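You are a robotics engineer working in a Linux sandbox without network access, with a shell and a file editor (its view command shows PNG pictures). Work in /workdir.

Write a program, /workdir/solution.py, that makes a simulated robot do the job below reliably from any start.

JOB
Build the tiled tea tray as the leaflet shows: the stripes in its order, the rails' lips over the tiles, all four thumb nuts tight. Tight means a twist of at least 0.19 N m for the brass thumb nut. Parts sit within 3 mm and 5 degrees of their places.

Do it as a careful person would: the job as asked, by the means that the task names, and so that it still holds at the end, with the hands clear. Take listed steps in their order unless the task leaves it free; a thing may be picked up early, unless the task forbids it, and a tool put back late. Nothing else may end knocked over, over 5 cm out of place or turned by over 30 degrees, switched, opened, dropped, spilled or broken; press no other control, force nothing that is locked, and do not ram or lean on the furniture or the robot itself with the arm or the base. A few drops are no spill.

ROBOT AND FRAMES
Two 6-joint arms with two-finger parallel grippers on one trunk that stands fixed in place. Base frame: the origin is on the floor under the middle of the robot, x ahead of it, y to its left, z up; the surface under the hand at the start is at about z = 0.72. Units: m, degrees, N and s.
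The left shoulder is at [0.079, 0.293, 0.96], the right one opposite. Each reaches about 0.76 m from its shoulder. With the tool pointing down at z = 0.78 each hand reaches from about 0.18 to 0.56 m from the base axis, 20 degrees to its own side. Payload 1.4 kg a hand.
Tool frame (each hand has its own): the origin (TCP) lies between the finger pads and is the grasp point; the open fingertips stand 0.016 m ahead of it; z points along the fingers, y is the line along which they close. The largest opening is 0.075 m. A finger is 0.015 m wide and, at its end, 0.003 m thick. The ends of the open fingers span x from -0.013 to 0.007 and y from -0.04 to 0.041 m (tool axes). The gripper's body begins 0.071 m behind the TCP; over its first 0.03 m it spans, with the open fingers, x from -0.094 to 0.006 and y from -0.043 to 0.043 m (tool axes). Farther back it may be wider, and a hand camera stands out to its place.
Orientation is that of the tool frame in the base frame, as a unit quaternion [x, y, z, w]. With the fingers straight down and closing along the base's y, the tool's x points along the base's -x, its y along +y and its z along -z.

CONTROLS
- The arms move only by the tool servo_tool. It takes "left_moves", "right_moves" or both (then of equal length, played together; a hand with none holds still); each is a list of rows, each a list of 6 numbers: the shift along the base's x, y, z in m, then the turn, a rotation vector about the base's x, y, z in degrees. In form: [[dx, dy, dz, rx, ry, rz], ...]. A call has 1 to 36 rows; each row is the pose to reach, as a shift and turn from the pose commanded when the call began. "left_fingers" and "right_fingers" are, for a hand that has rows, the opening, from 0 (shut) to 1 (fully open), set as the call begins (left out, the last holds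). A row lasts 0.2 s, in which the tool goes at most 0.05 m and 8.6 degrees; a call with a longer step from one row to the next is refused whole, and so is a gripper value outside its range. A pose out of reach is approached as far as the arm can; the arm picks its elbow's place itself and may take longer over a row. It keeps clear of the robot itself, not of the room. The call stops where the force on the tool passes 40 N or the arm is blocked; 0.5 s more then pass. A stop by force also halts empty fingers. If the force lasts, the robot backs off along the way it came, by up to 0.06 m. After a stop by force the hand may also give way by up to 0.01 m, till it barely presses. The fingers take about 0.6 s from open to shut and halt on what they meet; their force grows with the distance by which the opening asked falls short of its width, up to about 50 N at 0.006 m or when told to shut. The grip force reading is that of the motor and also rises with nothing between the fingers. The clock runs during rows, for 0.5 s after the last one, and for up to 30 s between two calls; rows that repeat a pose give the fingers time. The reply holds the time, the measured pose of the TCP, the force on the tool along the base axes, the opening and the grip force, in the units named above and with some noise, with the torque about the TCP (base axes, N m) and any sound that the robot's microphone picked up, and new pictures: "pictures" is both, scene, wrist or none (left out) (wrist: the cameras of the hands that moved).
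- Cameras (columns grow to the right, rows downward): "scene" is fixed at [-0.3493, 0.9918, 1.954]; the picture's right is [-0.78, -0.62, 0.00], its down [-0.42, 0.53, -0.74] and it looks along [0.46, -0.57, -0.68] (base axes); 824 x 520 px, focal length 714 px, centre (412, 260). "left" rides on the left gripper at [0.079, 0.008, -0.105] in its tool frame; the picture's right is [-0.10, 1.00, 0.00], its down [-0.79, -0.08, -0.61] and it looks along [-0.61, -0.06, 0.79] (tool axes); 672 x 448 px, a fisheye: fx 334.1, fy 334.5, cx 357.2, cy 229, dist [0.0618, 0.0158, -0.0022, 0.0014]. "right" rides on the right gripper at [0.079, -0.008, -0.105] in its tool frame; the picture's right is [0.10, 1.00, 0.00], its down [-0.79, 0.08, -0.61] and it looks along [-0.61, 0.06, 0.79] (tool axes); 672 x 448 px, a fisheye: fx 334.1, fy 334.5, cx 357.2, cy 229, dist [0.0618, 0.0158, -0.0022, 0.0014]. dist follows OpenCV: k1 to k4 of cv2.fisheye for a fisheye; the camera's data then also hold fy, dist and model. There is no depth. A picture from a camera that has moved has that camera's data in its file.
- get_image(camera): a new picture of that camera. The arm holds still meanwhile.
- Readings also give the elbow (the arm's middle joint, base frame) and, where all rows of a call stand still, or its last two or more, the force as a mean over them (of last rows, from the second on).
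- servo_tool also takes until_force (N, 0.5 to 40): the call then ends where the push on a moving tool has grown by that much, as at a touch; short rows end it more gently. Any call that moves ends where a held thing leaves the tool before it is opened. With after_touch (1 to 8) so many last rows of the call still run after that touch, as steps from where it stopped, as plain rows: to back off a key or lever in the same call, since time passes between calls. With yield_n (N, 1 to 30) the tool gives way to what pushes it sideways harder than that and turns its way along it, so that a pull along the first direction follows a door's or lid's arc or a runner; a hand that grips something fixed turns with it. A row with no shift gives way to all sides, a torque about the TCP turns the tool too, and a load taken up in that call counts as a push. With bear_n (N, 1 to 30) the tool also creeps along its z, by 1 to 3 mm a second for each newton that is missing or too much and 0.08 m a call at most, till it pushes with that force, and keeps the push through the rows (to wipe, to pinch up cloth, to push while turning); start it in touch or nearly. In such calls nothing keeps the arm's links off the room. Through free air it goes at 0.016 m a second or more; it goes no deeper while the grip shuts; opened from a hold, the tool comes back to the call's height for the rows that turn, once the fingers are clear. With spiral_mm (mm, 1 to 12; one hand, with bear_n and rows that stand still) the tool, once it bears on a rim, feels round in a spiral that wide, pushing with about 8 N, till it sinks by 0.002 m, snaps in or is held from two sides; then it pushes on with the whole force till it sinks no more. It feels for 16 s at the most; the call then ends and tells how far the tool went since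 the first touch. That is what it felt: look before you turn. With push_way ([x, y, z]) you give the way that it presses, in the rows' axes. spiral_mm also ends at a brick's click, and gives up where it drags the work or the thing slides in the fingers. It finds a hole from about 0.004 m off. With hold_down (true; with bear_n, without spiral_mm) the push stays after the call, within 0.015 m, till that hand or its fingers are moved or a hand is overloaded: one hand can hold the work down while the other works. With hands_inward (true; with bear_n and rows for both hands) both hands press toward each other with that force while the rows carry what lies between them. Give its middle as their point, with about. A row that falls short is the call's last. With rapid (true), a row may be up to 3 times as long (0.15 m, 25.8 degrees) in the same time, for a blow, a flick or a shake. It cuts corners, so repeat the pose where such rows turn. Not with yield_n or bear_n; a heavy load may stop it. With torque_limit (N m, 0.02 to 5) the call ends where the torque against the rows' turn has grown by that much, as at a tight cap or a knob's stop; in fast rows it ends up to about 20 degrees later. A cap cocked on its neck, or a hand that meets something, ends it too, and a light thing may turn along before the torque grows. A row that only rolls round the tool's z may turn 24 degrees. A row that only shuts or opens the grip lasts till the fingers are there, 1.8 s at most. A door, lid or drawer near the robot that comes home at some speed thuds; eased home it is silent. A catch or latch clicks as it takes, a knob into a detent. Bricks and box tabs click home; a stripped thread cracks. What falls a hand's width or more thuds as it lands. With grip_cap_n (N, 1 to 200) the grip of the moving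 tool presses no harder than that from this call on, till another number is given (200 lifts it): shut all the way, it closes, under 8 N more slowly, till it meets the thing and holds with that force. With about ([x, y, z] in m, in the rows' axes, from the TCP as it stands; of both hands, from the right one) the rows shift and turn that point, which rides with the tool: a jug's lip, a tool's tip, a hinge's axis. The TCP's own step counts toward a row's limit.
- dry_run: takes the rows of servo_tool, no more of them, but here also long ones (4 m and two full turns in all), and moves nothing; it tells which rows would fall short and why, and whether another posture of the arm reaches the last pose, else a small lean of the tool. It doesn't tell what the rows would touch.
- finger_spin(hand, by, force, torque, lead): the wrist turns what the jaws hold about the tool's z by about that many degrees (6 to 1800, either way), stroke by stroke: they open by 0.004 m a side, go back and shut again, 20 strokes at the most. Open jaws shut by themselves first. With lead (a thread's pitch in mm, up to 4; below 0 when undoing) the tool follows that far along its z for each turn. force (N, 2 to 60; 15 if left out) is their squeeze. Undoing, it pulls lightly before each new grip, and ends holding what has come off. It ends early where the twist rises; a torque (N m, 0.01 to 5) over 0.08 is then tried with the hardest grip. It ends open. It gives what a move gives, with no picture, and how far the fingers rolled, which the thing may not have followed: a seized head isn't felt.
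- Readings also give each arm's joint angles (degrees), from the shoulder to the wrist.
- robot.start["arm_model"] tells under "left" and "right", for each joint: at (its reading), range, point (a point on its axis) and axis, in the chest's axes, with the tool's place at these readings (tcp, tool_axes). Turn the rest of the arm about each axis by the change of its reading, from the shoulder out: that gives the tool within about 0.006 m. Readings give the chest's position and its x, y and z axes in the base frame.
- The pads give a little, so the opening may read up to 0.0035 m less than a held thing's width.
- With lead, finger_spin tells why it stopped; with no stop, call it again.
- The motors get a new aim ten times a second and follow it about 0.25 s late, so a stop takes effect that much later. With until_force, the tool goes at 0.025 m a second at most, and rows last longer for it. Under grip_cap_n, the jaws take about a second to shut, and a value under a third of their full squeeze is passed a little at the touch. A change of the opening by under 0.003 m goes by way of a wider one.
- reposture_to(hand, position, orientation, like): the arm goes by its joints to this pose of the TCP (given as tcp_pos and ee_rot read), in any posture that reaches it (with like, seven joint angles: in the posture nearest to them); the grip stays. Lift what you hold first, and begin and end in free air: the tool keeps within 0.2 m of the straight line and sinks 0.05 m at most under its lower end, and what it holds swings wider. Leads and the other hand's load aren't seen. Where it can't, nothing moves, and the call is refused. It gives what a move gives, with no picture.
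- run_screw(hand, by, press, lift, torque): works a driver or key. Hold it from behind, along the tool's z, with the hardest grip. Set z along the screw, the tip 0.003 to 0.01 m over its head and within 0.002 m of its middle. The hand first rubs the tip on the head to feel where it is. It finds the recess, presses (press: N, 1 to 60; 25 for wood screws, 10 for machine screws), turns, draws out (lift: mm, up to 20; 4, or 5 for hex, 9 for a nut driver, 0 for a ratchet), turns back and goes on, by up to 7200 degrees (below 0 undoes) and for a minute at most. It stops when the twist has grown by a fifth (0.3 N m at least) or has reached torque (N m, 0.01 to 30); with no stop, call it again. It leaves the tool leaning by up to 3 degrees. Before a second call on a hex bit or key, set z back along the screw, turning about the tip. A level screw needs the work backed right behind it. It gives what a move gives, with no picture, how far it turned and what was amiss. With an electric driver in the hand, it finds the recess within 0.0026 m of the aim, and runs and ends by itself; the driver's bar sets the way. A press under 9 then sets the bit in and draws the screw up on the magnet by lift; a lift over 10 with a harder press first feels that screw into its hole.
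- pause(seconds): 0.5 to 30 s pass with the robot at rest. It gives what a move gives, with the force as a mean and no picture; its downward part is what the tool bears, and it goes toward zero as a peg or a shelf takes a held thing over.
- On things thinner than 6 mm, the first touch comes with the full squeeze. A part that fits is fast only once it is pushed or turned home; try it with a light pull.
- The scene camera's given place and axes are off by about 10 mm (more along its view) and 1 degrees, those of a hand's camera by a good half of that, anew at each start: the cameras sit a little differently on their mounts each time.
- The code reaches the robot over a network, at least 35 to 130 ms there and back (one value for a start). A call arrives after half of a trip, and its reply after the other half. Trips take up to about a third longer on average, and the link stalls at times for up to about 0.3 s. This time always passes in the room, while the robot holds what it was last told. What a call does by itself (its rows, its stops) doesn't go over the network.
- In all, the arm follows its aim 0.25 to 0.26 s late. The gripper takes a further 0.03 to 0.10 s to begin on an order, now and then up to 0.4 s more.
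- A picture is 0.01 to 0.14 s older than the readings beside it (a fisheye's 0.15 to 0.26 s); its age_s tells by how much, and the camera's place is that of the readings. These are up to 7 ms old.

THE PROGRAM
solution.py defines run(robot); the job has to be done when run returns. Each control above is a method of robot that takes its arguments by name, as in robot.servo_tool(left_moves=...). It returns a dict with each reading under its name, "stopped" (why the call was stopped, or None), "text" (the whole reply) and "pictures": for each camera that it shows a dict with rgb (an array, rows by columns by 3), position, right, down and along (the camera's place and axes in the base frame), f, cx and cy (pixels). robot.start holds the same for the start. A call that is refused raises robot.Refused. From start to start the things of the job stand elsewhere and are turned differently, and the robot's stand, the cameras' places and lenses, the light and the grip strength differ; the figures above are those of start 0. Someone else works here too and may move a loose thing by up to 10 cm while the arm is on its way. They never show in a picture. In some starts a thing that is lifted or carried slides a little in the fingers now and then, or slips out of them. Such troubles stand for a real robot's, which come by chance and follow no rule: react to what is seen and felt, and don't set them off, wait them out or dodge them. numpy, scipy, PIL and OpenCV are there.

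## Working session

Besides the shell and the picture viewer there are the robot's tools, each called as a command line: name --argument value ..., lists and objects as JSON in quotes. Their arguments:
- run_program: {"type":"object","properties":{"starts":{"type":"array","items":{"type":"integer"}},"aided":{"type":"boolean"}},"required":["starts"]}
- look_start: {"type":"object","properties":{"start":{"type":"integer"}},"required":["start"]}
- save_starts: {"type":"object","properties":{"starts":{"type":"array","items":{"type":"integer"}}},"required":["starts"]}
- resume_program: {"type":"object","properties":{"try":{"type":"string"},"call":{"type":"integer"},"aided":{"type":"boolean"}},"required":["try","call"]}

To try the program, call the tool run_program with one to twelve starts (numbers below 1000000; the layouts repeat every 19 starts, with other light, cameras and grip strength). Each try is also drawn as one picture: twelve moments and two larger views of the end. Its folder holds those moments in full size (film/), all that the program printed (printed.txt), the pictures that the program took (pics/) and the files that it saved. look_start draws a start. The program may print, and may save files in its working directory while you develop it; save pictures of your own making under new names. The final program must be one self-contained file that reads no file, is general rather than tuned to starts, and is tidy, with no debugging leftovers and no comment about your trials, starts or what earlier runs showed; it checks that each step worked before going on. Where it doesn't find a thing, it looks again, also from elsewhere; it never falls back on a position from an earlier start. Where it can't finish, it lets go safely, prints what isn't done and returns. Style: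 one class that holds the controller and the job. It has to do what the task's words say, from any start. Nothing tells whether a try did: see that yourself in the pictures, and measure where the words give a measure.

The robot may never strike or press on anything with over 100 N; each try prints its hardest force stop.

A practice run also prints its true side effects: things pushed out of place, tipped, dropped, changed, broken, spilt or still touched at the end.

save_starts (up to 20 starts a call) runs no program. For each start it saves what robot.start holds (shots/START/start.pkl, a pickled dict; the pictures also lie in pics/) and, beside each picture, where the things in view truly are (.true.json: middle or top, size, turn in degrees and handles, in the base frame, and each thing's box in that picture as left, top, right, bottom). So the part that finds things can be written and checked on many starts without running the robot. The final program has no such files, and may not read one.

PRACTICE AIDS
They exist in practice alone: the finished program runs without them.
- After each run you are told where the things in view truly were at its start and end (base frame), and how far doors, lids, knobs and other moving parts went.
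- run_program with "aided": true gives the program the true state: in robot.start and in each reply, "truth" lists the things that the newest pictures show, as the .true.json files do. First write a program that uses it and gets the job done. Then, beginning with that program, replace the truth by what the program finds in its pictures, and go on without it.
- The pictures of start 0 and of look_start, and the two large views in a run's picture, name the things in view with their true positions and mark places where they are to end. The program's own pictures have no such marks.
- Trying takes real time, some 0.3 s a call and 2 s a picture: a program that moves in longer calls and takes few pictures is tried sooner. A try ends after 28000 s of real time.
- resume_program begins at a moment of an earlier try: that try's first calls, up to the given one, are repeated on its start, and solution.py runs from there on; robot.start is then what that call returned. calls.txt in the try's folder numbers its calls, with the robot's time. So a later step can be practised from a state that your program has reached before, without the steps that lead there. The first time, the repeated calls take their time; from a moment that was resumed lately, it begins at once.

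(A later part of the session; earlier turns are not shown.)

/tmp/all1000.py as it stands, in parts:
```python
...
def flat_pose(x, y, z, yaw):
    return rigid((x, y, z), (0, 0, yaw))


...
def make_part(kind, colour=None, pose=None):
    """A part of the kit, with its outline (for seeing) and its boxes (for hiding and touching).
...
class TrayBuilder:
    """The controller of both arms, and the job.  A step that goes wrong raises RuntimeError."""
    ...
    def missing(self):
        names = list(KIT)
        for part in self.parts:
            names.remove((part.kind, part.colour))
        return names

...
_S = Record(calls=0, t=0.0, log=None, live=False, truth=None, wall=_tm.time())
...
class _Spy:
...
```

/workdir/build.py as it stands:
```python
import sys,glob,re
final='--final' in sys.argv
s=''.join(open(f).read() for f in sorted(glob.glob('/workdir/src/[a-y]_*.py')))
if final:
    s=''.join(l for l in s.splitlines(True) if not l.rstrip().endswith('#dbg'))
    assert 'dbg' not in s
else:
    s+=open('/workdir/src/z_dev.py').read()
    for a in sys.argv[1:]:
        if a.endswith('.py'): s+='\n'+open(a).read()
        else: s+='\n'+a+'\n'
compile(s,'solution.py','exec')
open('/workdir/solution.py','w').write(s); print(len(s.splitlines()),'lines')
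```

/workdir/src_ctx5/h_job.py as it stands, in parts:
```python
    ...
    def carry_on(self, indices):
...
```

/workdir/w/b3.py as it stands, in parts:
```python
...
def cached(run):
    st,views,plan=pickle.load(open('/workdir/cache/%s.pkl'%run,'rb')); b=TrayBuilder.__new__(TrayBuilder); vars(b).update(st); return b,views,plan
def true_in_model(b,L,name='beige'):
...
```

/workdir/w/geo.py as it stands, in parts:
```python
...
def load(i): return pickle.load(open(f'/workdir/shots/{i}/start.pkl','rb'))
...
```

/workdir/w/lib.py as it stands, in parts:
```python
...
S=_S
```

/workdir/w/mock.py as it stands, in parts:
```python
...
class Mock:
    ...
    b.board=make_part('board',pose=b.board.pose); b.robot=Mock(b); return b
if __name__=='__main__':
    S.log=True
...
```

```bash
cd /workdir/w; cat > mock2.py <<'E'
"mock on a cached survey: python mock2.py RUN [steps]"
from mock import *
import mock
def cworld(run):
    st,_,_=pickle.load(open('/workdir/cache/%s.pkl'%run,'rb'))
    b=TrayBuilder.__new__(TrayBuilder); vars(b).update(st); b.lost=None; b.ghosts=[]
    for i,p in enumerate(b.parts):
        b.parts[i]=make_part(p.kind,p.colour,p.pose)
    for k,name in enumerate(b.missing()):
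        print('missing',name)
        b.parts.append(make_part(*name,pose=b.board.pose@flat_pose(.25 if name[0]!='tile' else -.05,-.13-.04*k,0,0)))
    for p in b.parts: p.merit=.8
    for a in b.arms.values(): a.sure_fix=a.fix=np.eye(4)
    b.board=make_part('board',pose=b.board.pose); b.robot=Mock(b); return b
if __name__=='__main__':
    S.log=True
    b=cworld(sys.argv[1]); t=time.time()
    try: b.carry_on(eval(sys.argv[2]) if len(sys.argv)>2 else range(1,22))
    except Exception as e: print('FAILED',repr(e))
    finally: print('calls',b.robot.n,'pics',b.robot.pics,'sim',b.robot.t,'cpu',time.time()-t)
E
export OMP_NUM_THREADS=1
(for s in 96 102 105; do timeout 180 python mock2.py 015_start$s > m_$s.txt 2>&1; done) &
for s in 98 103 106; do timeout 180 python mock2.py 015_start$s > m_$s.txt 2>&1; done; wait
for s in 96 102 105 98 103 106; do echo == $s; grep -e missing -e TROUBLE -e RAKE -e STROKE -e FAILED -e '^calls' -e OOR -e Error -e 'spot \[' m_$s.txt | cut -c1-150 | head -24; done
```

```text
== 96
missing ('nut', None)
  60  106.4 RAKE tile-black [624.7 -36.0 728.0 -42.9] ease 19.28 [606.4 -19.0 728.0 -42.9]
  66  124.6 PLAN tile-black [606.4 -19.0 728.0 -42.9] right cost 4.99 off -56.51 rot [13.8 -23.9 -2.9] spot [424.4 -354.1 740.0 1.6]
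  86  161.8 PLAN tile-white [597.5 -65.1 728.0 -43.4] right cost 3.30 off -46.51 rot [6.9 -24.0 -1.5] spot [407.2 -372.3 740.0 -13.4]
 118  219.2 PLAN tile-beige [655.6 -230.3 728.0 -43.3] right cost 2.92 off -36.51 rot [6.9 -24.0 -1.5] spot [390.0 -390.4 740.0 -13.4]
 137  250.4 RAKE tile-white [710.8 -172.3 728.0 -43.5] ease 16.07 [649.1 -113.7 728.0 -43.5]
 143  268.6 PLAN tile-white [649.1 -113.7 728.0 -43.5] right cost 7.11 off -47.49 rot [7.8 -31.4 27.3] spot [407.2 -372.3 740.0 31.6]
 150  281.6 RAKE tile-grey [738.7 -143.2 728.0 -43.5] ease 13.12 [730.5 -153.9 728.0 -31.6] [724.6 -166.0 728.0 -19.6]
 155  292.8 RAKE tile-grey [730.5 -153.9 728.0 -31.6] ease 13.83 [724.6 -166.0 728.0 -19.6]
 161  308.4 PLAN tile-grey [724.6 -166.0 728.0 -19.6] right cost 5.34 off -70.28 rot [0.0 -40.0 0.0] spot [433.3 -293.7 740.0 -133.4]
 193  370.0 PLAN tile-black [683.6 -201.6 728.0 -43.1] right cost 6.68 off -64.41 rot [13.9 -15.9 -2.0] spot [390.0 -390.4 740.0 -13.4]
 217  421.2 PLAN rail [254.7 -569.8 728.0 -43.6] right cost 1.49 off -75.00 rot [0.0 0.0 0.0] spot [390.0 -390.4 740.0 -103.4]
 290  601.6 PLAN nut [98.3 -458.6 720.0 -133.4] right cost 3.02 off 4.41 rot [7.0 16.0 1.0] spot [364.6 -366.4 740.0 -133.4]
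 308  632.6 STROKE right 15 17
 353  747.6 STROKE right 15 17
 398  858.4 TROUBLE the nut is out of reach
 400  861.2 TROUBLE the nut is out of reach
 402  863.4 TROUBLE the nut is out of reach
 404  865.6 TROUBLE the nut is out of reach
 406  867.8 TROUBLE the nut is out of reach
 408  870.0 TROUBLE the nut is out of reach
 410  872.2 TROUBLE the nut is out of reach
 412  874.4 TROUBLE the nut is out of reach
 414  876.6 TROUBLE the nut is out of reach
== 102
 109  185.8 PLAN tile-grey [597.5 406.5 728.0 -0.4] left cost 1.69 off -42.23 rot [7.0 -8.0 -0.5] spot [459.5 0.3 740.0 -0.2]
 160  300.4 PLAN rail [524.0 -300.1 728.0 -0.9] right cost 0.17 off -105.00 rot [0.0 0.0 0.0] spot [459.5 0.3 740.0 -0.2]
 204  418.6 PLAN bar [593.1 -363.2 728.0 -1.0] right cost 0.35 off -32.23 rot [0.0 -8.0 0.0] spot [459.5 0.3 740.0 -90.2]
 256  543.0 STROKE left 15 17
 293  649.4 PLAN nut [329.9 -427.3 720.0 0.7] right cost 0.16 off -2.23 rot [0.0 -8.0 0.0] spot [459.5 0.3 740.0 -90.2]
 312  689.2 STROKE left 15 17
 358  806.2 STROKE right 15 17
 403  916.6 STROKE right 15 17
calls 437 pics 228 sim 1005.200000000003 cpu 68.56146597862244
== 105
missing ('tile', 'black')
missing ('nut', None)
 111  211.2 PLAN tile-grey [655.2 86.5 724.7 -81.1] left cost 7.33 off -60.28 rot [13.4 -39.8 -4.9] spot [476.5 -44.0 740.0 -12.3]
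 133  258.4 PLAN tile-white [576.6 197.8 728.0 0.9] left cost 0.28 off -32.23 rot [0.0 -8.0 0.0] spot [475.3 -19.0 740.0 -12.3]
 155  305.4 PLAN tile-black [575.6 285.1 728.0 1.0] left cost 0.27 off -32.23 rot [0.0 -8.0 0.0] spot [475.3 -19.0 740.0 -12.3]
 182  374.4 PLAN rail [524.7 -278.0 728.0 0.7] right cost 0.09 off -105.00 rot [0.0 0.0 0.0] spot [476.5 -44.0 740.0 2.7]
 270  599.8 STROKE right 15 17
 305  696.2 PLAN nut [356.0 -470.8 728.0 0.0] right cost 0.00 off 0.00 rot [0.0 0.0 0.0] spot [441.5 -45.7 740.0 -87.3]
 324  735.2 STROKE left 22 15
 370  842.6 STROKE right 15 17
 415  951.4 STROKE right 15 17
calls 449 pics 231 sim 1039.3999999999999 cpu 86.76554584503174
== 98
 109  191.2 PLAN tile-grey [654.8 313.4 720.0 -80.6] left cost 6.19 off -50.94 rot [13.9 -1.7 -13.9] spot [427.5 42.9 740.0 -28.8]
 158  294.2 PLAN rail [475.2 -244.0 728.0 -0.4] right cost 0.18 off -105.00 rot [0.0 0.0 0.0] spot [427.5 42.9 740.0 1.2]
 202  411.2 PLAN bar [544.9 -306.5 728.0 -0.4] right cost 0.18 off -30.00 rot [0.0 0.0 0.0] spot [427.5 42.9 740.0 -88.8]
 254  537.0 STROKE left 15 17
 291  639.2 PLAN nut [296.9 -313.8 725.1 -6.9] right cost 2.40 off 8.36 rot [0.0 42.0 0.0] spot [427.5 42.9 740.0 -88.8]
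 310  677.8 STROKE left 15 17
 356  789.4 STROKE right 15 17
 401  899.0 STROKE right 15 17
calls 435 pics 228 sim 987.2000000000003 cpu 70.18587756156921
== 103
 109  187.2 PLAN tile-grey [592.7 531.6 728.0 1.7] left cost 1.90 off -34.41 rot [7.0 -16.0 -1.0] spot [473.6 98.4 740.0 -29.0]
 141  247.2 PLAN tile-black [651.0 219.0 720.0 -69.9] left cost 3.27 off -24.41 rot [13.9 -15.9 -2.0] spot [473.6 98.4 740.0 -29.0]
 166  302.0 PLAN rail [538.1 -181.7 728.0 0.9] right cost 0.14 off -115.00 rot [0.0 0.0 0.0] spot [473.6 98.4 740.0 16.0]
 192  367.8 PLAN rail [537.2 -123.7 728.0 1.0] right cost 0.21 off -115.00 rot [0.0 0.0 0.0] spot [473.6 98.4 740.0 76.0]
 220  445.2 PLAN bar [610.3 -304.6 728.0 0.9] right cost 0.50 off -42.23 rot [0.0 -8.0 0.0] spot [439.0 72.8 740.0 -89.0]
 262  551.6 PLAN nut [378.2 -420.8 720.0 0.6] right cost 0.16 off -2.23 rot [0.0 -8.0 0.0] spot [439.9 22.8 740.0 -89.0]
 281  591.0 STROKE left 15 17
 326  700.8 STROKE left 15 17
 372  813.4 STROKE right 15 17
 417  927.8 STROKE right 22 11
calls 451 pics 234 sim 1005.0000000000023 cpu 97.88032698631287
== 106
  85  149.6 PLAN tile-grey [537.2 319.9 728.0 1.3] left cost 0.23 off -22.23 rot [0.0 -8.0 0.0] spot [427.5 -77.4 740.0 -13.7]
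 107  195.6 PLAN tile-beige [539.5 199.1 728.0 1.4] left cost 0.24 off -22.23 rot [0.0 -8.0 0.0] spot [427.5 -77.4 740.0 -13.7]
 129  241.4 PLAN tile-grey [541.5 112.1 728.0 1.4] left cost 0.26 off -22.23 rot [0.0 -8.0 0.0] spot [427.5 -77.4 740.0 -13.7]
 151  286.6 PLAN tile-white [540.5 152.0 728.0 1.4] left cost 0.25 off -22.23 rot [0.0 -8.0 0.0] spot [427.5 -77.4 740.0 -13.7]
 171  323.8 RAKE tile-black [679.5 179.0 720.0 -77.6] ease 19.28 [666.7 174.8 720.0 -65.7]
 178  342.6 PLAN tile-black [666.7 174.8 720.0 -65.7] left cost 3.97 off -54.41 rot [13.9 -15.9 -2.0] spot [428.1 -102.4 740.0 -13.7]
 203  399.6 PLAN rail [493.0 -324.3 728.0 1.2] right cost 0.18 off -105.00 rot [0.0 0.0 0.0] spot [428.1 -102.4 740.0 -13.7]
 291  619.8 STROKE right 15 17
 336  737.4 STROKE left 15 17
 383  856.6 STROKE right 15 17
 428  971.2 STROKE right 15 17
calls 462 pics 235 sim 1064.4000000000042 cpu 127.8253881931305
```

```bash
cd /workdir; cat > w/x12.py <<'E'
_keep = _Spy.keep
def _capped(self, name, k, r):
    _keep(self, name, k, r)
    if _S.t > 2400: raise SystemError('time cap')
_Spy.keep = _capped
E
python build.py w/x12.py; df -h /workdir | tail -1; du -sh runs
```

```text
2577 lines
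/dev/vda        252G   14G   68G  18% /
12G	runs
```

run_program --starts '[107,108,109,110,111,112,113,114,115,116,117,118]'

```text
start 107: the program ran to its end; ended at 2402 s after 567 calls; force stops 0; side effects: none; picture: runs/017_start107/film.png
truly, at the start (base frame, m): walnut base board middle [0.42, 0.04, 0.746], turned -90.0 degrees; wide white tile middle [0.538, 0.291, 0.733], turned -90.0 degrees; narrow grey tile middle [0.292, 0.055, 0.725], turned 175.0 degrees; wide white tile middle [0.538, 0.418, 0.733], turned -90.0 degrees; narrow black tile middle [0.702, 0.338, 0.725], turned 17.0 degrees; wide beige tile middle [0.538, 0.338, 0.733], turned -90.0 degrees; narrow black tile middle [0.632, 0.145, 0.725], turned 18.0 degrees; wide white tile middle [0.382, 0.258, 0.733], turned -90.0 degrees; narrow grey tile middle [0.538, 0.458, 0.733], turned -90.0 degrees; wide beige tile middle [0.382, 0.371, 0.733], turned -90.0 degrees; narrow grey tile middle [0.551, 0.244, 0.733], turned 95.0 degrees; wide white tile middle [0.382, 0.418, 0.733], turned -90.0 degrees; narrow black tile middle [0.28, 0.403, 0.725], turned -1.0 degrees; long rail middle [0.48, -0.18, 0.735], turned 0.0 degrees; handle bar middle [0.55, -0.303, 0.749], turned -90.0 degrees; long rail middle [0.48, -0.238, 0.735], turned 0.0 degrees
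truly, at the end (base frame, m): walnut base board middle [0.424, 0.04, 0.746], turned -89.0 degrees; wide white tile middle [0.425, 0.025, 0.735], turned -89.0 degrees; narrow grey tile middle [0.423, 0.142, 0.735], turned -89.0 degrees; wide white tile middle [0.426, -0.068, 0.735], turned -89.0 degrees; narrow black tile middle [0.426, -0.091, 0.735], turned 91.0 degrees; wide beige tile middle [0.425, -0.021, 0.735], turned -89.0 degrees; narrow black tile middle [0.424, 0.049, 0.735], turned 91.0 degrees; wide white tile middle [0.423, 0.165, 0.735], turned -89.0 degrees; narrow grey tile middle [0.426, -0.045, 0.735], turned -89.0 degrees; wide beige tile middle [0.424, 0.072, 0.735], turned -89.0 degrees; narrow grey tile middle [0.425, 0.002, 0.735], turned 91.0 degrees; wide white tile middle [0.423, 0.118, 0.735], turned -89.0 degrees; narrow black tile middle [0.424, 0.095, 0.735], turned -89.0 degrees; long rail middle [0.344, 0.037, 0.766], turned -89.0 degrees; handle bar middle [0.55, -0.303, 0.749], turned -90.0 degrees; long rail middle [0.423, 0.044, 0.748], turned 18.0 degrees
olution.py", line 1501, in travel
    reply = self.move(arm, self.lifted(arm, here, height), above, goal, **options)
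  File "solution.py", line 1468, in move
    return self.servo(arm, commands, **options)
           ~~~~~~~~~~^^^^^^^^^^^^^^^^^^^^^^^^^^
  File "solution.py", line 1440, in servo
    reply = self.robot.servo_tool(**options)
  File "solution.py", line 2551, in call
    self.keep(name, k, r)
    ~~~~~~~~~^^^^^^^^^^^^
  File "solution.py", line 2576, in _capped
    if _S.t > 2400: raise SystemError('time cap')
                    ^^^^^^^^^^^^^^^^^^^^^^^^^^^^^
SystemError: time cap

calls 567 t 2402.0 wall 4376 cpu 909

start 108: the program ran to its end; ended at 1644 s after 614 calls; force stops 0; side effects: none; picture: runs/017_start108/film.png
truly, at the start (base frame, m): walnut base board middle [0.461, -0.012, 0.746], turned -91.0 degrees; wide white tile middle [0.595, 0.247, 0.733], turned -87.0 degrees; narrow grey tile middle [0.597, 0.207, 0.733], turned -87.0 degrees; wide white tile middle [0.588, 0.374, 0.733], turned -87.0 degrees; narrow black tile middle [0.59, 0.334, 0.733], turned -87.0 degrees; wide beige tile middle [0.592, 0.294, 0.733], turned -87.0 degrees; narrow black tile middle [0.444, 0.194, 0.733], turned -97.0 degrees; wide white tile middle [0.65, 0.091, 0.725], turned -97.0 degrees; narrow grey tile middle [0.586, 0.414, 0.733], turned -87.0 degrees; wide beige tile middle [0.435, 0.319, 0.733], turned -87.0 degrees; narrow grey tile middle [0.437, 0.279, 0.733], turned -87.0 degrees; wide white tile middle [0.432, 0.366, 0.733], turned -87.0 degrees; narrow black tile middle [0.43, 0.406, 0.733], turned -87.0 degrees; long rail middle [0.53, -0.23, 0.735], turned 0.0 degrees; handle bar middle [0.6, -0.353, 0.749], turned -90.0 degrees; long rail middle [0.53, -0.288, 0.735], turned 0.0 degrees
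truly, at the end (base frame, m): walnut base board middle [0.46, -0.013, 0.746], turned -92.0 degrees; wide white tile middle [0.46, -0.027, 0.735], turned -92.0 degrees; narrow grey tile middle [0.458, -0.097, 0.735], turned -92.0 degrees; wide white tile middle [0.463, 0.066, 0.735], turned -92.0 degrees; narrow black tile middle [0.456, -0.144, 0.735], turned -92.0 degrees; wide beige tile middle [0.458, -0.073, 0.735], turned -92.0 degrees; narrow black tile middle [0.46, -0.004, 0.735], turned -92.0 degrees; wide white tile middle [0.457, -0.12, 0.735], turned -92.0 degrees; narrow grey tile middle [0.459, -0.05, 0.735], turned -92.0 degrees; wide beige tile middle [0.461, 0.019, 0.735], turned -92.0 degrees; narrow grey tile middle [0.463, 0.089, 0.735], turned -92.0 degrees; wide white tile middle [0.464, 0.113, 0.735], turned -92.0 degrees; narrow black tile middle [0.462, 0.042, 0.735], turned -92.0 degrees; long rail middle [0.539, -0.015, 0.74], turned 88.0 degrees; handle bar middle [0.464, 0.139, 0.768], turned -92.0 degrees; long rail middle [0.379, -0.011, 0.74], turned -92.0 degrees
The tray is built.
calls 614 t 1644.2 wall 3570 cpu 309

start 109: the program ran to its end; ended at 1786 s after 630 calls; force stops 0; side effects: none; picture: runs/017_start109/film.png
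truly, at the start (base frame, m): walnut base board middle [0.47, -0.01, 0.746], turned -90.0 degrees; wide white tile middle [0.586, 0.244, 0.733], turned -91.0 degrees; narrow grey tile middle [0.585, 0.204, 0.733], turned -91.0 degrees; wide white tile middle [0.588, 0.371, 0.733], turned -91.0 degrees; narrow black tile middle [0.587, 0.331, 0.733], turned -91.0 degrees; wide beige tile middle [0.587, 0.291, 0.733], turned -91.0 degrees; narrow black tile middle [0.656, 0.142, 0.725], turned -104.0 degrees; wide white tile middle [0.429, 0.214, 0.733], turned -91.0 degrees; narrow grey tile middle [0.589, 0.411, 0.733], turned -91.0 degrees; wide beige tile middle [0.431, 0.327, 0.733], turned -91.0 degrees; narrow grey tile middle [0.402, 0.265, 0.733], turned -91.0 degrees; wide white tile middle [0.432, 0.374, 0.733], turned -91.0 degrees; narrow black tile middle [0.433, 0.414, 0.733], turned -91.0 degrees; long rail middle [0.53, -0.23, 0.735], turned 0.0 degrees; handle bar middle [0.6, -0.353, 0.749], turned -90.0 degrees; long rail middle [0.53, -0.288, 0.735], turned 0.0 degrees
truly, at the end (base frame, m): walnut base board middle [0.468, -0.01, 0.746], turned -90.0 degrees; wide white tile middle [0.469, -0.025, 0.735], turned -90.0 degrees; narrow grey tile middle [0.469, -0.048, 0.735], turned -90.0 degrees; wide white tile middle [0.468, -0.118, 0.735], turned -90.0 degrees; narrow black tile middle [0.469, -0.001, 0.735], turned -90.0 degrees; wide beige tile middle [0.468, -0.071, 0.735], turned -90.0 degrees; narrow black tile middle [0.468, -0.141, 0.735], turned -90.0 degrees; wide white tile middle [0.469, 0.115, 0.735], turned -90.0 degrees; narrow grey tile middle [0.468, -0.095, 0.735], turned -90.0 degrees; wide beige tile middle [0.469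, 0.022, 0.735], turned -90.0 degrees; narrow grey tile middle [0.469, 0.092, 0.735], turned -90.0 degrees; wide white tile middle [0.469, 0.069, 0.735], turned -90.0 degrees; narrow black tile middle [0.469, 0.046, 0.735], turned -90.0 degrees; long rail middle [0.548, -0.011, 0.74], turned 90.0 degrees; handle bar middle [0.47, 0.143, 0.768], turned -90.0 degrees; long rail middle [0.388, -0.011, 0.74], turned -90.0 degrees
The tray is built.
calls 630 t 1785.8 wall 4006 cpu 414

start 110: the program ran to its end; ended at 1789 s after 659 calls; force stops 0; side effects: none; picture: runs/017_start110/film.png
truly, at the start (base frame, m): walnut base board middle [0.461, -0.008, 0.746], turned -96.0 degrees; wide white tile middle [0.709, 0.095, 0.725], turned -1.0 degrees; narrow grey tile middle [0.588, 0.202, 0.733], turned -90.0 degrees; wide white tile middle [0.588, 0.369, 0.733], turned -90.0 degrees; narrow black tile middle [0.588, 0.329, 0.733], turned -90.0 degrees; wide beige tile middle [0.672, 0.277, 0.732], turned -89.0 degrees; narrow black tile middle [0.432, 0.249, 0.733], turned -90.0 degrees; wide white tile middle [0.432, 0.209, 0.733], turned -90.0 degrees; narrow grey tile middle [0.588, 0.409, 0.733], turned -90.0 degrees; wide beige tile middle [0.432, 0.322, 0.733], turned -90.0 degrees; narrow grey tile middle [0.432, 0.282, 0.733], turned -90.0 degrees; wide white tile middle [0.432, 0.369, 0.733], turned -90.0 degrees; narrow black tile middle [0.432, 0.409, 0.733], turned -90.0 degrees; long rail middle [0.53, -0.23, 0.735], turned 0.0 degrees; handle bar middle [0.6, -0.353, 0.749], turned -90.0 degrees; long rail middle [0.53, -0.288, 0.735], turned 0.0 degrees
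truly, at the end (base frame, m): walnut base board middle [0.461, -0.008, 0.746], turned -96.0 degrees; wide white tile middle [0.45, -0.115, 0.735], turned 84.0 degrees; narrow grey tile middle [0.457, -0.045, 0.735], turned -96.0 degrees; wide white tile middle [0.46, -0.022, 0.735], turned -96.0 degrees; narrow black tile middle [0.448, -0.139, 0.735], turned -96.0 degrees; wide beige tile middle [0.454, -0.068, 0.735], turned -96.0 degrees; narrow black tile middle [0.467, 0.047, 0.735], turned -96.0 degrees; wide white tile middle [0.469, 0.07, 0.735], turned -96.0 degrees; narrow grey tile middle [0.452, -0.092, 0.735], turned -96.0 degrees; wide beige tile middle [0.465, 0.024, 0.735], turned -96.0 degrees; narrow grey tile middle [0.472, 0.094, 0.735], turned -96.0 degrees; wide white tile middle [0.474, 0.117, 0.735], turned -96.0 degrees; narrow black tile middle [0.462, 0.001, 0.735], turned -96.0 degrees; long rail middle [0.539, -0.016, 0.74], turned 84.0 degrees; handle bar middle [0.477, 0.144, 0.768], turned 84.0 degrees; long rail middle [0.381, 0.0, 0.74], turned -96.0 degrees
The tray is built.
calls 659 t 1789.2 wall 3766 cpu 327

start 111: the program ran to its end; ended at 2402 s after 718 calls; force stops 0; side effects: inlay nut0 is still touched; picture: runs/017_start111/film.png
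truly, at the start (base frame, m): walnut base board middle [0.476, -0.108, 0.746], turned -90.0 degrees; wide white tile middle [0.588, 0.142, 0.733], turned -90.0 degrees; narrow grey tile middle [0.633, 0.029, 0.729], turned 24.0 degrees; wide white tile middle [0.588, 0.269, 0.733], turned -90.0 degrees; narrow black tile middle [0.588, 0.229, 0.733], turned -90.0 degrees; wide beige tile middle [0.588, 0.189, 0.733], turned -90.0 degrees; narrow black tile middle [0.432, 0.149, 0.733], turned -90.0 degrees; wide white tile middle [0.432, 0.109, 0.733], turned -90.0 degrees; narrow grey tile middle [0.588, 0.309, 0.733], turned -90.0 degrees; wide beige tile middle [0.432, 0.222, 0.733], turned -90.0 degrees; narrow grey tile middle [0.432, 0.182, 0.733], turned -90.0 degrees; wide white tile middle [0.432, 0.269, 0.733], turned -90.0 degrees; narrow black tile middle [0.399, 0.324, 0.733], turned -90.0 degrees; long rail middle [0.53, -0.33, 0.735], turned 0.0 degrees; handle bar middle [0.6, -0.453, 0.749], turned -90.0 degrees; long rail middle [0.53, -0.388, 0.735], turned 0.0 degrees
truly, at the end (base frame, m): walnut base board middle [0.477, -0.108, 0.746], turned -90.0 degrees; wide white tile middle [0.477, -0.216, 0.735], turned -89.0 degrees; narrow grey tile middle [0.477, -0.192, 0.735], turned 90.0 degrees; wide white tile middle [0.476, -0.122, 0.735], turned -89.0 degrees; narrow black tile middle [0.477, -0.239, 0.735], turned -90.0 degrees; wide beige tile middle [0.477, -0.169, 0.735], turned -90.0 degrees; narrow black tile middle [0.477, -0.099, 0.735], turned -90.0 degrees; wide white tile middle [0.477, -0.03, 0.735], turned -90.0 degrees; narrow grey tile middle [0.477, -0.146, 0.735], turned -89.0 degrees; wide beige tile middle [0.477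, -0.076, 0.735], turned -90.0 degrees; narrow grey tile middle [0.477, -0.006, 0.735], turned -90.0 degrees; wide white tile middle [0.477, 0.017, 0.735], turned -90.0 degrees; narrow black tile middle [0.477, -0.053, 0.735], turned -90.0 degrees; long rail middle [0.398, -0.109, 0.74], turned -90.0 degrees; handle bar middle [0.476, 0.045, 0.768], turned -90.0 degrees; long rail middle [0.557, -0.108, 0.74], turned 90.0 degrees
^^^^^^^^^
  File "solution.py", line 2343, in swing
    return self.servo(arm, [arm.command] * 2 + commands + commands[-1:], gap, rapid=True, **options)
           ~~~~~~~~~~^^^^^^^^^^^^^^^^^^^^^^^^^^^^^^^^^^^^^^^^^^^^^^^^^^^^^^^^^^^^^^^^^^^^^^^^^^^^^^^
  File "solution.py", line 1440, in servo
    reply = self.robot.servo_tool(**options)
  File "solution.py", line 2551, in call
    self.keep(name, k, r)
    ~~~~~~~~~^^^^^^^^^^^^
  File "solution.py", line 2576, in _capped
    if _S.t > 2400: raise SystemError('time cap')
                    ^^^^^^^^^^^^^^^^^^^^^^^^^^^^^
SystemError: time cap

calls 718 t 2402.1 wall 4661 cpu 673

start 112: the program ran to its end; ended at 2401 s after 814 calls; force stops 0; side effects: inlay nut1 is still touched; picture: runs/017_start112/film.png
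truly, at the start (base frame, m): walnut base board middle [0.469, -0.016, 0.746], turned -87.0 degrees; wide white tile middle [0.588, 0.241, 0.733], turned -90.0 degrees; narrow grey tile middle [0.699, 0.18, 0.725], turned 9.0 degrees; wide white tile middle [0.588, 0.368, 0.733], turned -90.0 degrees; narrow black tile middle [0.61, 0.096, 0.725], turned -173.0 degrees; wide beige tile middle [0.588, 0.288, 0.733], turned -90.0 degrees; narrow black tile middle [0.432, 0.248, 0.733], turned -90.0 degrees; wide white tile middle [0.432, 0.208, 0.733], turned -90.0 degrees; narrow grey tile middle [0.774, 0.341, 0.725], turned -17.0 degrees; wide beige tile middle [0.432, 0.321, 0.733], turned -90.0 degrees; narrow grey tile middle [0.432, 0.281, 0.733], turned -90.0 degrees; wide white tile middle [0.432, 0.368, 0.733], turned -90.0 degrees; narrow black tile middle [0.432, 0.408, 0.733], turned -90.0 degrees; long rail middle [0.53, -0.23, 0.735], turned 0.0 degrees; handle bar middle [0.6, -0.353, 0.749], turned -90.0 degrees; long rail middle [0.53, -0.288, 0.735], turned 0.0 degrees
truly, at the end (base frame, m): walnut base board middle [0.469, -0.017, 0.746], turned -88.0 degrees; wide white tile middle [0.471, -0.031, 0.735], turned -87.0 degrees; narrow grey tile middle [0.471, -0.054, 0.735], turned 93.0 degrees; wide white tile middle [0.474, -0.124, 0.735], turned -87.0 degrees; narrow black tile middle [0.475, -0.148, 0.735], turned -88.0 degrees; wide beige tile middle [0.472, -0.077, 0.735], turned -87.0 degrees; narrow black tile middle [0.467, 0.039, 0.735], turned -87.0 degrees; wide white tile middle [0.466, 0.062, 0.735], turned -88.0 degrees; narrow grey tile middle [0.473, -0.101, 0.735], turned -87.0 degrees; wide beige tile middle [0.468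, 0.016, 0.735], turned -87.0 degrees; narrow grey tile middle [0.465, 0.086, 0.735], turned -87.0 degrees; wide white tile middle [0.464, 0.109, 0.735], turned -87.0 degrees; narrow black tile middle [0.469, -0.007, 0.735], turned -87.0 degrees; long rail middle [0.549, -0.013, 0.74], turned 92.0 degrees; handle bar middle [0.463, 0.136, 0.768], turned -88.0 degrees; long rail middle [0.389, -0.021, 0.74], turned -88.0 degrees
True), firm=True)
                   ~~~~~~~~~^^^^^^^^^^^^^^^^^^^^^^^^^^^^^^^^^^^^^^^^^^^^^^^^^^^^^^^^^^^^^^^^^^^^^^
  File "solution.py", line 1468, in move
    return self.servo(arm, commands, **options)
           ~~~~~~~~~~^^^^^^^^^^^^^^^^^^^^^^^^^^
  File "solution.py", line 1440, in servo
    reply = self.robot.servo_tool(**options)
  File "solution.py", line 2551, in call
    self.keep(name, k, r)
    ~~~~~~~~~^^^^^^^^^^^^
  File "solution.py", line 2576, in _capped
    if _S.t > 2400: raise SystemError('time cap')
                    ^^^^^^^^^^^^^^^^^^^^^^^^^^^^^
SystemError: time cap

calls 814 t 2400.6 wall 4984 cpu 662

start 113: the program ran to its end; ended at 2401 s after 492 calls; force stops 0; side effects: none; picture: runs/017_start113/film.png
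truly, at the start (base frame, m): walnut base board middle [0.365, 0.001, 0.746], turned -89.0 degrees; wide white tile middle [0.488, 0.241, 0.733], turned -90.0 degrees; narrow grey tile middle [0.587, 0.077, 0.725], turned 86.0 degrees; wide white tile middle [0.637, 0.199, 0.725], turned 18.0 degrees; narrow black tile middle [0.488, 0.328, 0.733], turned -90.0 degrees; wide beige tile middle [0.488, 0.288, 0.733], turned -90.0 degrees; narrow black tile middle [0.332, 0.248, 0.733], turned -90.0 degrees; wide white tile middle [0.332, 0.208, 0.733], turned -90.0 degrees; narrow grey tile middle [0.537, 0.363, 0.733], turned 92.0 degrees; wide beige tile middle [0.332, 0.321, 0.733], turned -90.0 degrees; narrow grey tile middle [0.332, 0.281, 0.733], turned -90.0 degrees; wide white tile middle [0.332, 0.368, 0.733], turned -90.0 degrees; narrow black tile middle [0.235, 0.323, 0.725], turned -3.0 degrees; long rail middle [0.43, -0.23, 0.735], turned 0.0 degrees; handle bar middle [0.5, -0.353, 0.749], turned -90.0 degrees; long rail middle [0.43, -0.288, 0.735], turned 0.0 degrees
truly, at the end (base frame, m): walnut base board middle [0.365, 0.001, 0.746], turned -89.0 degrees; wide white tile middle [0.366, -0.014, 0.735], turned -89.0 degrees; narrow grey tile middle [0.587, 0.077, 0.725], turned 86.0 degrees; wide white tile middle [0.637, 0.199, 0.725], turned 18.0 degrees; narrow black tile middle [0.488, 0.329, 0.733], turned -90.0 degrees; wide beige tile middle [0.487, 0.271, 0.743], turned -94.0 degrees; narrow black tile middle [0.366, 0.009, 0.735], turned -89.0 degrees; wide white tile middle [0.365, 0.079, 0.735], turned -89.0 degrees; narrow grey tile middle [0.366, -0.038, 0.735], turned 91.0 degrees; wide beige tile middle [0.365, 0.032, 0.735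], turned -89.0 degrees; narrow grey tile middle [0.364, 0.103, 0.735], turned -89.0 degrees; wide white tile middle [0.364, 0.126, 0.735], turned -89.0 degrees; narrow black tile middle [0.365, 0.056, 0.735], turned -89.0 degrees; long rail middle [0.43, -0.23, 0.735], turned 0.0 degrees; handle bar middle [0.5, -0.353, 0.749], turned -90.0 degrees; long rail middle [0.43, -0.288, 0.735], turned 0.0 degrees
olution.py", line 1501, in travel
    reply = self.move(arm, self.lifted(arm, here, height), above, goal, **options)
  File "solution.py", line 1468, in move
    return self.servo(arm, commands, **options)
           ~~~~~~~~~~^^^^^^^^^^^^^^^^^^^^^^^^^^
  File "solution.py", line 1440, in servo
    reply = self.robot.servo_tool(**options)
  File "solution.py", line 2551, in call
    self.keep(name, k, r)
    ~~~~~~~~~^^^^^^^^^^^^
  File "solution.py", line 2576, in _capped
    if _S.t > 2400: raise SystemError('time cap')
                    ^^^^^^^^^^^^^^^^^^^^^^^^^^^^^
SystemError: time cap

calls 492 t 2400.8 wall 4481 cpu 974

start 114: the program ran to its end; ended at 2401 s after 471 calls; force stops 0; side effects: none; picture: runs/017_start114/film.png
truly, at the start (base frame, m): walnut base board middle [0.42, -0.06, 0.746], turned -90.0 degrees; wide white tile middle [0.537, 0.188, 0.733], turned -89.0 degrees; narrow grey tile middle [0.6, 0.121, 0.731], turned -112.0 degrees; wide white tile middle [0.535, 0.315, 0.733], turned -89.0 degrees; narrow black tile middle [0.536, 0.275, 0.733], turned -89.0 degrees; wide beige tile middle [0.662, 0.246, 0.725], turned -5.0 degrees; narrow black tile middle [0.381, 0.193, 0.733], turned -89.0 degrees; wide white tile middle [0.382, 0.153, 0.733], turned -89.0 degrees; narrow grey tile middle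 [0.534, 0.355, 0.733], turned -89.0 degrees; wide beige tile middle [0.38, 0.266, 0.733], turned -89.0 degrees; narrow grey tile middle [0.38, 0.226, 0.733], turned -89.0 degrees; wide white tile middle [0.379, 0.313, 0.733], turned -89.0 degrees; narrow black tile middle [0.378, 0.353, 0.733], turned -89.0 degrees; long rail middle [0.48, -0.28, 0.735], turned 0.0 degrees; handle bar middle [0.55, -0.403, 0.749], turned -90.0 degrees; long rail middle [0.48, -0.338, 0.735], turned 0.0 degrees
truly, at the end (base frame, m): walnut base board middle [0.42, -0.06, 0.746], turned -90.0 degrees; wide white tile middle [0.452, 0.017, 0.745], turned -120.0 degrees; narrow grey tile middle [0.42, -0.098, 0.735], turned -90.0 degrees; wide white tile middle [0.421, -0.075, 0.735], turned -90.0 degrees; narrow black tile middle [0.42, -0.051, 0.735], turned -90.0 degrees; wide beige tile middle [0.662, 0.246, 0.725], turned -5.0 degrees; narrow black tile middle [0.42, -0.005, 0.735], turned -90.0 degrees; wide white tile middle [0.42, 0.019, 0.735], turned -90.0 degrees; narrow grey tile middle [0.534, 0.355, 0.733], turned -89.0 degrees; wide beige tile middle [0.42, -0.028, 0.735], turned -90.0 degrees; narrow grey tile middle [0.42, 0.042, 0.735], turned -90.0 degrees; wide white tile middle [0.42, 0.065, 0.735], turned -90.0 degrees; narrow black tile middle [0.378, 0.353, 0.733], turned -89.0 degrees; long rail middle [0.48, -0.28, 0.735], turned 0.0 degrees; handle bar middle [0.55, -0.403, 0.749], turned -90.0 degrees; long rail middle [0.48, -0.338, 0.735], turned 0.0 degrees
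olution.py", line 1501, in travel
    reply = self.move(arm, self.lifted(arm, here, height), above, goal, **options)
  File "solution.py", line 1468, in move
    return self.servo(arm, commands, **options)
           ~~~~~~~~~~^^^^^^^^^^^^^^^^^^^^^^^^^^
  File "solution.py", line 1440, in servo
    reply = self.robot.servo_tool(**options)
  File "solution.py", line 2551, in call
    self.keep(name, k, r)
    ~~~~~~~~~^^^^^^^^^^^^
  File "solution.py", line 2576, in _capped
    if _S.t > 2400: raise SystemError('time cap')
                    ^^^^^^^^^^^^^^^^^^^^^^^^^^^^^
SystemError: time cap

calls 471 t 2400.5 wall 4548 cpu 1050

start 115: the program ran to its end; ended at 1221 s after 341 calls; force stops 0; side effects: none; picture: runs/017_start115/film.png
truly, at the start (base frame, m): walnut base board middle [0.361, -0.375, 0.746], turned -135.0 degrees; wide white tile middle [0.615, -0.389, 0.731], turned 138.0 degrees; narrow grey tile middle [0.537, -0.383, 0.725], turned 148.0 degrees; wide white tile middle [0.712, -0.191, 0.733], turned -135.0 degrees; narrow black tile middle [0.683, -0.219, 0.733], turned -135.0 degrees; wide beige tile middle [0.655, -0.247, 0.733], turned -135.0 degrees; narrow black tile middle [0.517, -0.165, 0.733], turned -135.0 degrees; wide white tile middle [0.488, -0.193, 0.733], turned -135.0 degrees; narrow grey tile middle [0.74, -0.162, 0.733], turned -135.0 degrees; wide beige tile middle [0.568, -0.113, 0.733], turned -135.0 degrees; narrow grey tile middle [0.54, -0.142, 0.733], turned -135.0 degrees; wide white tile middle [0.601, -0.08, 0.733], turned -135.0 degrees; narrow black tile middle [0.63, -0.052, 0.733], turned -135.0 degrees; long rail middle [0.247, -0.573, 0.735], turned -45.0 degrees; handle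 bar middle [0.21, -0.709, 0.749], turned -135.0 degrees; long rail middle [0.206, -0.614, 0.735], turned -45.0 degrees
truly, at the end (base frame, m): walnut base board middle [0.361, -0.375, 0.746], turned -135.0 degrees; wide white tile middle [0.417, -0.319, 0.735], turned 45.0 degrees; narrow grey tile middle [0.433, -0.303, 0.735], turned 45.0 degrees; wide white tile middle [0.409, -0.385, 0.745], turned -107.0 degrees; narrow black tile middle [0.684, -0.219, 0.733], turned -135.0 degrees; wide beige tile middle [0.318, -0.418, 0.735], turned -135.0 degrees; narrow black tile middle [0.4, -0.335, 0.735], turned -135.0 degrees; wide white tile middle [0.449, -0.286, 0.735], turned -135.0 degrees; narrow grey tile middle [0.762, -0.143, 0.725], turned -131.0 degrees; wide beige tile middle [0.384, -0.352, 0.735], turned -135.0 degrees; narrow grey tile middle [0.335, -0.402, 0.735], turned -135.0 degrees; wide white tile middle [0.351, -0.385, 0.735], turned -135.0 degrees; narrow black tile middle [0.368, -0.369, 0.735], turned -135.0 degrees; long rail middle [0.247, -0.573, 0.735], turned -45.0 degrees; handle bar middle [0.21, -0.709, 0.749], turned -135.0 degrees; long rail middle [0.206, -0.614, 0.735], turned -45.0 degrees
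Gave up, as the tile is not where it was.  Not done: tile 10, tile 11, tile 12, the check of the tiles, the front rail, the back rail, the left bar, the right bar, nut 1, nut 2, nut 3, nut 4
calls 341 t 1221.2 wall 2637 cpu 455

start 116: the program ran to its end; ended at 2401 s after 671 calls; force stops 0; side effects: none; picture: runs/017_start116/film.png
truly, at the start (base frame, m): walnut base board middle [0.424, 0.046, 0.746], turned -87.0 degrees; wide white tile middle [0.597, 0.324, 0.733], turned -81.0 degrees; narrow grey tile middle [0.538, 0.252, 0.733], turned -90.0 degrees; wide white tile middle [0.538, 0.419, 0.733], turned -90.0 degrees; narrow black tile middle [0.538, 0.379, 0.733], turned -90.0 degrees; wide beige tile middle [0.614, 0.097, 0.725], turned -78.0 degrees; narrow black tile middle [0.382, 0.299, 0.733], turned -90.0 degrees; wide white tile middle [0.382, 0.259, 0.733], turned -90.0 degrees; narrow grey tile middle [0.538, 0.459, 0.733], turned -90.0 degrees; wide beige tile middle [0.382, 0.372, 0.733], turned -90.0 degrees; narrow grey tile middle [0.382, 0.332, 0.733], turned -90.0 degrees; wide white tile middle [0.382, 0.419, 0.733], turned -90.0 degrees; narrow black tile middle [0.367, 0.466, 0.733], turned 90.0 degrees; long rail middle [0.48, -0.18, 0.735], turned 0.0 degrees; handle bar middle [0.55, -0.303, 0.749], turned -90.0 degrees; long rail middle [0.48, -0.238, 0.735], turned 0.0 degrees
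truly, at the end (base frame, m): walnut base board middle [0.424, 0.046, 0.746], turned -87.0 degrees; wide white tile middle [0.431, -0.063, 0.735], turned -87.0 degrees; narrow grey tile middle [0.426, 0.008, 0.735], turned -86.0 degrees; wide white tile middle [0.425, 0.031, 0.735], turned -86.0 degrees; narrow black tile middle [0.432, -0.086, 0.735], turned -87.0 degrees; wide beige tile middle [0.428, -0.015, 0.735], turned -86.0 degrees; narrow black tile middle [0.421, 0.1, 0.735], turned -87.0 degrees; wide white tile middle [0.417, 0.171, 0.735], turned -87.0 degrees; narrow grey tile middle [0.429, -0.039, 0.735], turned -87.0 degrees; wide beige tile middle [0.422, 0.077, 0.735], turned -87.0 degrees; narrow grey tile middle [0.418, 0.147, 0.735], turned -87.0 degrees; wide white tile middle [0.42, 0.124, 0.735], turned -87.0 degrees; narrow black tile middle [0.424, 0.054, 0.735], turned 93.0 degrees; long rail middle [0.504, 0.05, 0.74], turned 93.0 degrees; handle bar middle [0.415, 0.198, 0.768], turned 93.0 degrees; long rail middle [0.345, 0.041, 0.74], turned -87.0 degrees
olution.py", line 1501, in travel
    reply = self.move(arm, self.lifted(arm, here, height), above, goal, **options)
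  File "solution.py", line 1468, in move
    return self.servo(arm, commands, **options)
           ~~~~~~~~~~^^^^^^^^^^^^^^^^^^^^^^^^^^
  File "solution.py", line 1440, in servo
    reply = self.robot.servo_tool(**options)
  File "solution.py", line 2551, in call
    self.keep(name, k, r)
    ~~~~~~~~~^^^^^^^^^^^^
  File "solution.py", line 2576, in _capped
    if _S.t > 2400: raise SystemError('time cap')
                    ^^^^^^^^^^^^^^^^^^^^^^^^^^^^^
SystemError: time cap

calls 671 t 2400.6 wall 4133 cpu 553

start 117: the program ran to its end; ended at 1290 s after 406 calls; force stops 0; side effects: none; picture: runs/017_start117/film.png
truly, at the start (base frame, m): walnut base board middle [0.43, 0.045, 0.746], turned -88.0 degrees; wide white tile middle [0.538, 0.292, 0.733], turned -90.0 degrees; narrow grey tile middle [0.602, 0.161, 0.725], turned 139.0 degrees; wide white tile middle [0.538, 0.419, 0.733], turned -90.0 degrees; narrow black tile middle [0.538, 0.379, 0.733], turned -90.0 degrees; wide beige tile middle [0.538, 0.339, 0.733], turned -90.0 degrees; narrow black tile middle [0.382, 0.299, 0.733], turned -90.0 degrees; wide white tile middle [0.382, 0.259, 0.733], turned -90.0 degrees; narrow grey tile middle [0.538, 0.459, 0.733], turned -90.0 degrees; wide beige tile middle [0.382, 0.372, 0.733], turned -90.0 degrees; narrow grey tile middle [0.656, 0.317, 0.725], turned -170.0 degrees; wide white tile middle [0.382, 0.419, 0.733], turned -90.0 degrees; narrow black tile middle [0.382, 0.459, 0.733], turned -90.0 degrees; long rail middle [0.48, -0.18, 0.735], turned 0.0 degrees; handle bar middle [0.55, -0.303, 0.749], turned -90.0 degrees; long rail middle [0.48, -0.238, 0.735], turned 0.0 degrees
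truly, at the end (base frame, m): walnut base board middle [0.43, 0.045, 0.746], turned -88.0 degrees; wide white tile middle [0.431, 0.032, 0.735], turned -88.0 degrees; narrow grey tile middle [0.431, 0.007, 0.735], turned 91.0 degrees; wide white tile middle [0.538, 0.418, 0.733], turned -90.0 degrees; narrow black tile middle [0.538, 0.378, 0.733], turned -90.0 degrees; wide beige tile middle [0.433, -0.016, 0.735], turned -88.0 degrees; narrow black tile middle [0.429, 0.102, 0.735], turned -88.0 degrees; wide white tile middle [0.428, 0.171, 0.735], turned -88.0 degrees; narrow grey tile middle [0.428, 0.148, 0.735], turned -88.0 degrees; wide beige tile middle [0.43, 0.079, 0.735], turned -88.0 degrees; narrow grey tile middle [0.424, 0.048, 0.745], turned 62.0 degrees; wide white tile middle [0.429, 0.125, 0.735], turned -88.0 degrees; narrow black tile middle [0.43, 0.055, 0.735], turned -88.0 degrees; long rail middle [0.48, -0.18, 0.735], turned 0.0 degrees; handle bar middle [0.55, -0.303, 0.749], turned -90.0 degrees; long rail middle [0.48, -0.238, 0.735], turned 0.0 degrees
Gave up, as the fingers missed the tile.  Not done: tile 10, tile 11, tile 12, the check of the tiles, the front rail, the back rail, the left bar, the right bar, nut 1, nut 2, nut 3, nut 4
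calls 406 t 1290.3 wall 2667 cpu 376

start 118: the program ran to its end; ended at 1604 s after 564 calls; force stops 0; side effects: none; picture: runs/017_start118/film.png
truly, at the start (base frame, m): walnut base board middle [0.37, 0.04, 0.746], turned -90.0 degrees; wide white tile middle [0.55, 0.138, 0.725], turned 159.0 degrees; narrow grey tile middle [0.537, 0.271, 0.733], turned -93.0 degrees; wide white tile middle [0.482, 0.42, 0.733], turned -89.0 degrees; narrow black tile middle [0.483, 0.38, 0.733], turned -89.0 degrees; wide beige tile middle [0.484, 0.34, 0.733], turned -89.0 degrees; narrow black tile middle [0.243, 0.113, 0.725], turned 172.0 degrees; wide white tile middle [0.33, 0.257, 0.733], turned -89.0 degrees; narrow grey tile middle [0.481, 0.46, 0.733], turned -89.0 degrees; wide beige tile middle [0.327, 0.37, 0.733], turned -89.0 degrees; narrow grey tile middle [0.328, 0.33, 0.733], turned -89.0 degrees; wide white tile middle [0.326, 0.417, 0.733], turned -89.0 degrees; narrow black tile middle [0.325, 0.457, 0.733], turned -89.0 degrees; long rail middle [0.43, -0.18, 0.735], turned 0.0 degrees; handle bar middle [0.5, -0.303, 0.749], turned -90.0 degrees; long rail middle [0.43, -0.238, 0.735], turned 0.0 degrees
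truly, at the end (base frame, m): walnut base board middle [0.37, 0.04, 0.746], turned -90.0 degrees; wide white tile middle [0.369, -0.068, 0.735], turned -90.0 degrees; narrow grey tile middle [0.37, -0.045, 0.735], turned -90.0 degrees; wide white tile middle [0.37, 0.025, 0.735], turned -90.0 degrees; narrow black tile middle [0.369, -0.092, 0.735], turned -90.0 degrees; wide beige tile middle [0.37, -0.022, 0.735], turned -90.0 degrees; narrow black tile middle [0.37, 0.095, 0.735], turned -90.0 degrees; wide white tile middle [0.37, 0.165, 0.735], turned -90.0 degrees; narrow grey tile middle [0.37, 0.002, 0.735], turned -90.0 degrees; wide beige tile middle [0.37, 0.072, 0.735], turned -90.0 degrees; narrow grey tile middle [0.37, 0.142, 0.735], turned -90.0 degrees; wide white tile middle [0.37, 0.118, 0.735], turned -90.0 degrees; narrow black tile middle [0.37, 0.048, 0.735], turned -90.0 degrees; long rail middle [0.45, 0.039, 0.74], turned 90.0 degrees; handle bar middle [0.371, 0.193, 0.768], turned 90.0 degrees; long rail middle [0.289, 0.04, 0.74], turned -90.0 degrees
The tray is built.
calls 564 t 1603.5 wall 3294 cpu 302
```

```bash
cd /workdir; cat w/l.sh; for s in 107 108 109 110 111 112 113 114 115 116 117 118; do echo "== $s"; grep -e TROUBLE runs/017_start$s/log.txt | awk '{$3="";print}' | cut -c1-70 | awk '{k=$0; sub(/^ *[0-9]+ +[0-9.]+ +/,"",k); if(k==p){n++}else{if(n)printf(" x%d\n",n+1); else if(NR>1)printf("\n"); printf("%s",$0); n=0}; p=k} END{if(n)printf(" x%d\n",n+1); else printf("\n")}'; grep STEP runs/017_start$s/log.txt | awk '{printf "%s:%d ",$4,$2}'; echo; done
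```

```text
# l.sh RUN from to
awk -v a=$2 -v b=$3 '$1>=a && $1<=b' /workdir/runs/$1/log.txt | sed -E 's/^ *([0-9]+) +[0-9.]+ +/\1 /; s/-0\.0/0/g; s/0\.0/0/g; s/ +/ /g' | cut -c1-${4:-175}
== 107
288 757.7  the rail is not seated x3
397 1319.6  the rail is not where it was x6
0:0 1:118 2:176 3:206 4:231 5:267 6:294 7:345 8:372 9:398 10:425 11:457 12:484 13:592 14:620 
== 108
224 505.5  the tile is not where it was
0:0 1:117 2:173 3:197 4:224 5:248 6:280 7:307 8:332 9:366 10:410 11:452 12:482 13:583 14:611 15:712 16:775 17:844 18:898 19:1106 20:1287 21:1459 
== 109
323 846.9  the bar is not where it was
359 956.0  the nut is out of reach
365 1014.9  the nut is not where it was
0:0 1:116 2:169 3:196 4:225 5:251 6:286 7:317 8:345 9:374 10:405 11:472 12:506 13:577 14:605 15:706 16:767 17:836 18:912 19:1192 20:1394 21:1594 
== 110
57 191.9  the left hand was stopped
301 743.0  the rail is not seated
388 982.4  the right hand was stopped
0:0 1:117 2:182 3:224 4:245 5:271 6:297 7:328 8:359 9:403 10:439 11:480 12:587 13:619 14:643 15:804 16:870 17:962 18:1043 19:1212 20:1456 21:1618 
== 111
239 647.1  the tile is not where it was
300 841.3  the rail is not seated x3
456 1311.7  no grip on the nut serves x8
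0:0 1:117 2:175 3:198 4:224 5:251 6:281 7:320 8:357 9:420 10:488 11:554 12:622 13:728 14:745 15:1040 16:1106 17:1168 18:1227 19:2106 20:2343 
== 112
545 1624.5  the right hand was stopped
568 1675.6  a nut has left its stud
587 1769.6  the nut is not where it was
607 1856.2  the nut is out of reach
681 2121.3  the nut does not go over its studs x3
0:0 1:116 2:175 3:200 4:227 5:264 6:293 7:340 8:377 9:593 10:625 11:731 12:805 13:889 14:917 15:1020 16:1086 17:1156 18:1215 19:1392 20:1609 
== 113
120 309.5  the left hand was stopped x2
151 378.9  the tile is not where it was x2
245 843.7  the tile is out of reach x3
421 1966.2  the tile is not where it was
480 2328.0  the tile is out of reach
0:0 1:115 2:169 3:197 4:220 5:271 6:298 7:375 8:418 9:447 
== 114
174 463.7  the tile is out of reach x2
378 1841.3  the tile is not where it was x3
0:0 1:116 2:170 3:195 4:221 5:273 6:305 7:346 8:377 9:404 
== 115
131 346.3  the right hand was stopped
234 659.8  the tile is out of reach x8
283 924.7  the tile is not where it was x2
0:0 1:83 2:135 3:164 4:191 5:216 6:246 7:324 8:412 9:441 10:500 
== 116
125 328.1  the tile is not where it was
425 1217.2  the nut is not where it was x3
531 1738.2  a nut is not to be found
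624 2183.2  the nut is not where it was
0:0 1:117 2:171 3:194 4:217 5:240 6:265 7:297 8:324 9:383 10:411 11:441 12:472 13:507 14:531 15:631 16:698 17:792 18:844 19:1066 
== 117
198 447.8  the left hand was stopped
208 484.4  the fingers missed the tile
237 575.1  the left hand was stopped
255 633.9  the fingers missed the tile x4
360 1097.5  the tile is out of reach
375 1166.4  the fingers missed the tile x2
0:0 1:117 2:170 3:197 4:221 5:250 6:276 7:321 8:348 9:390 10:417 
== 118

0:0 1:117 2:169 3:193 4:218 5:242 6:268 7:295 8:324 9:353 10:381 11:406 12:438 13:469 14:493 15:593 16:655 17:744 18:795 19:994 20:1232 21:1412 
```

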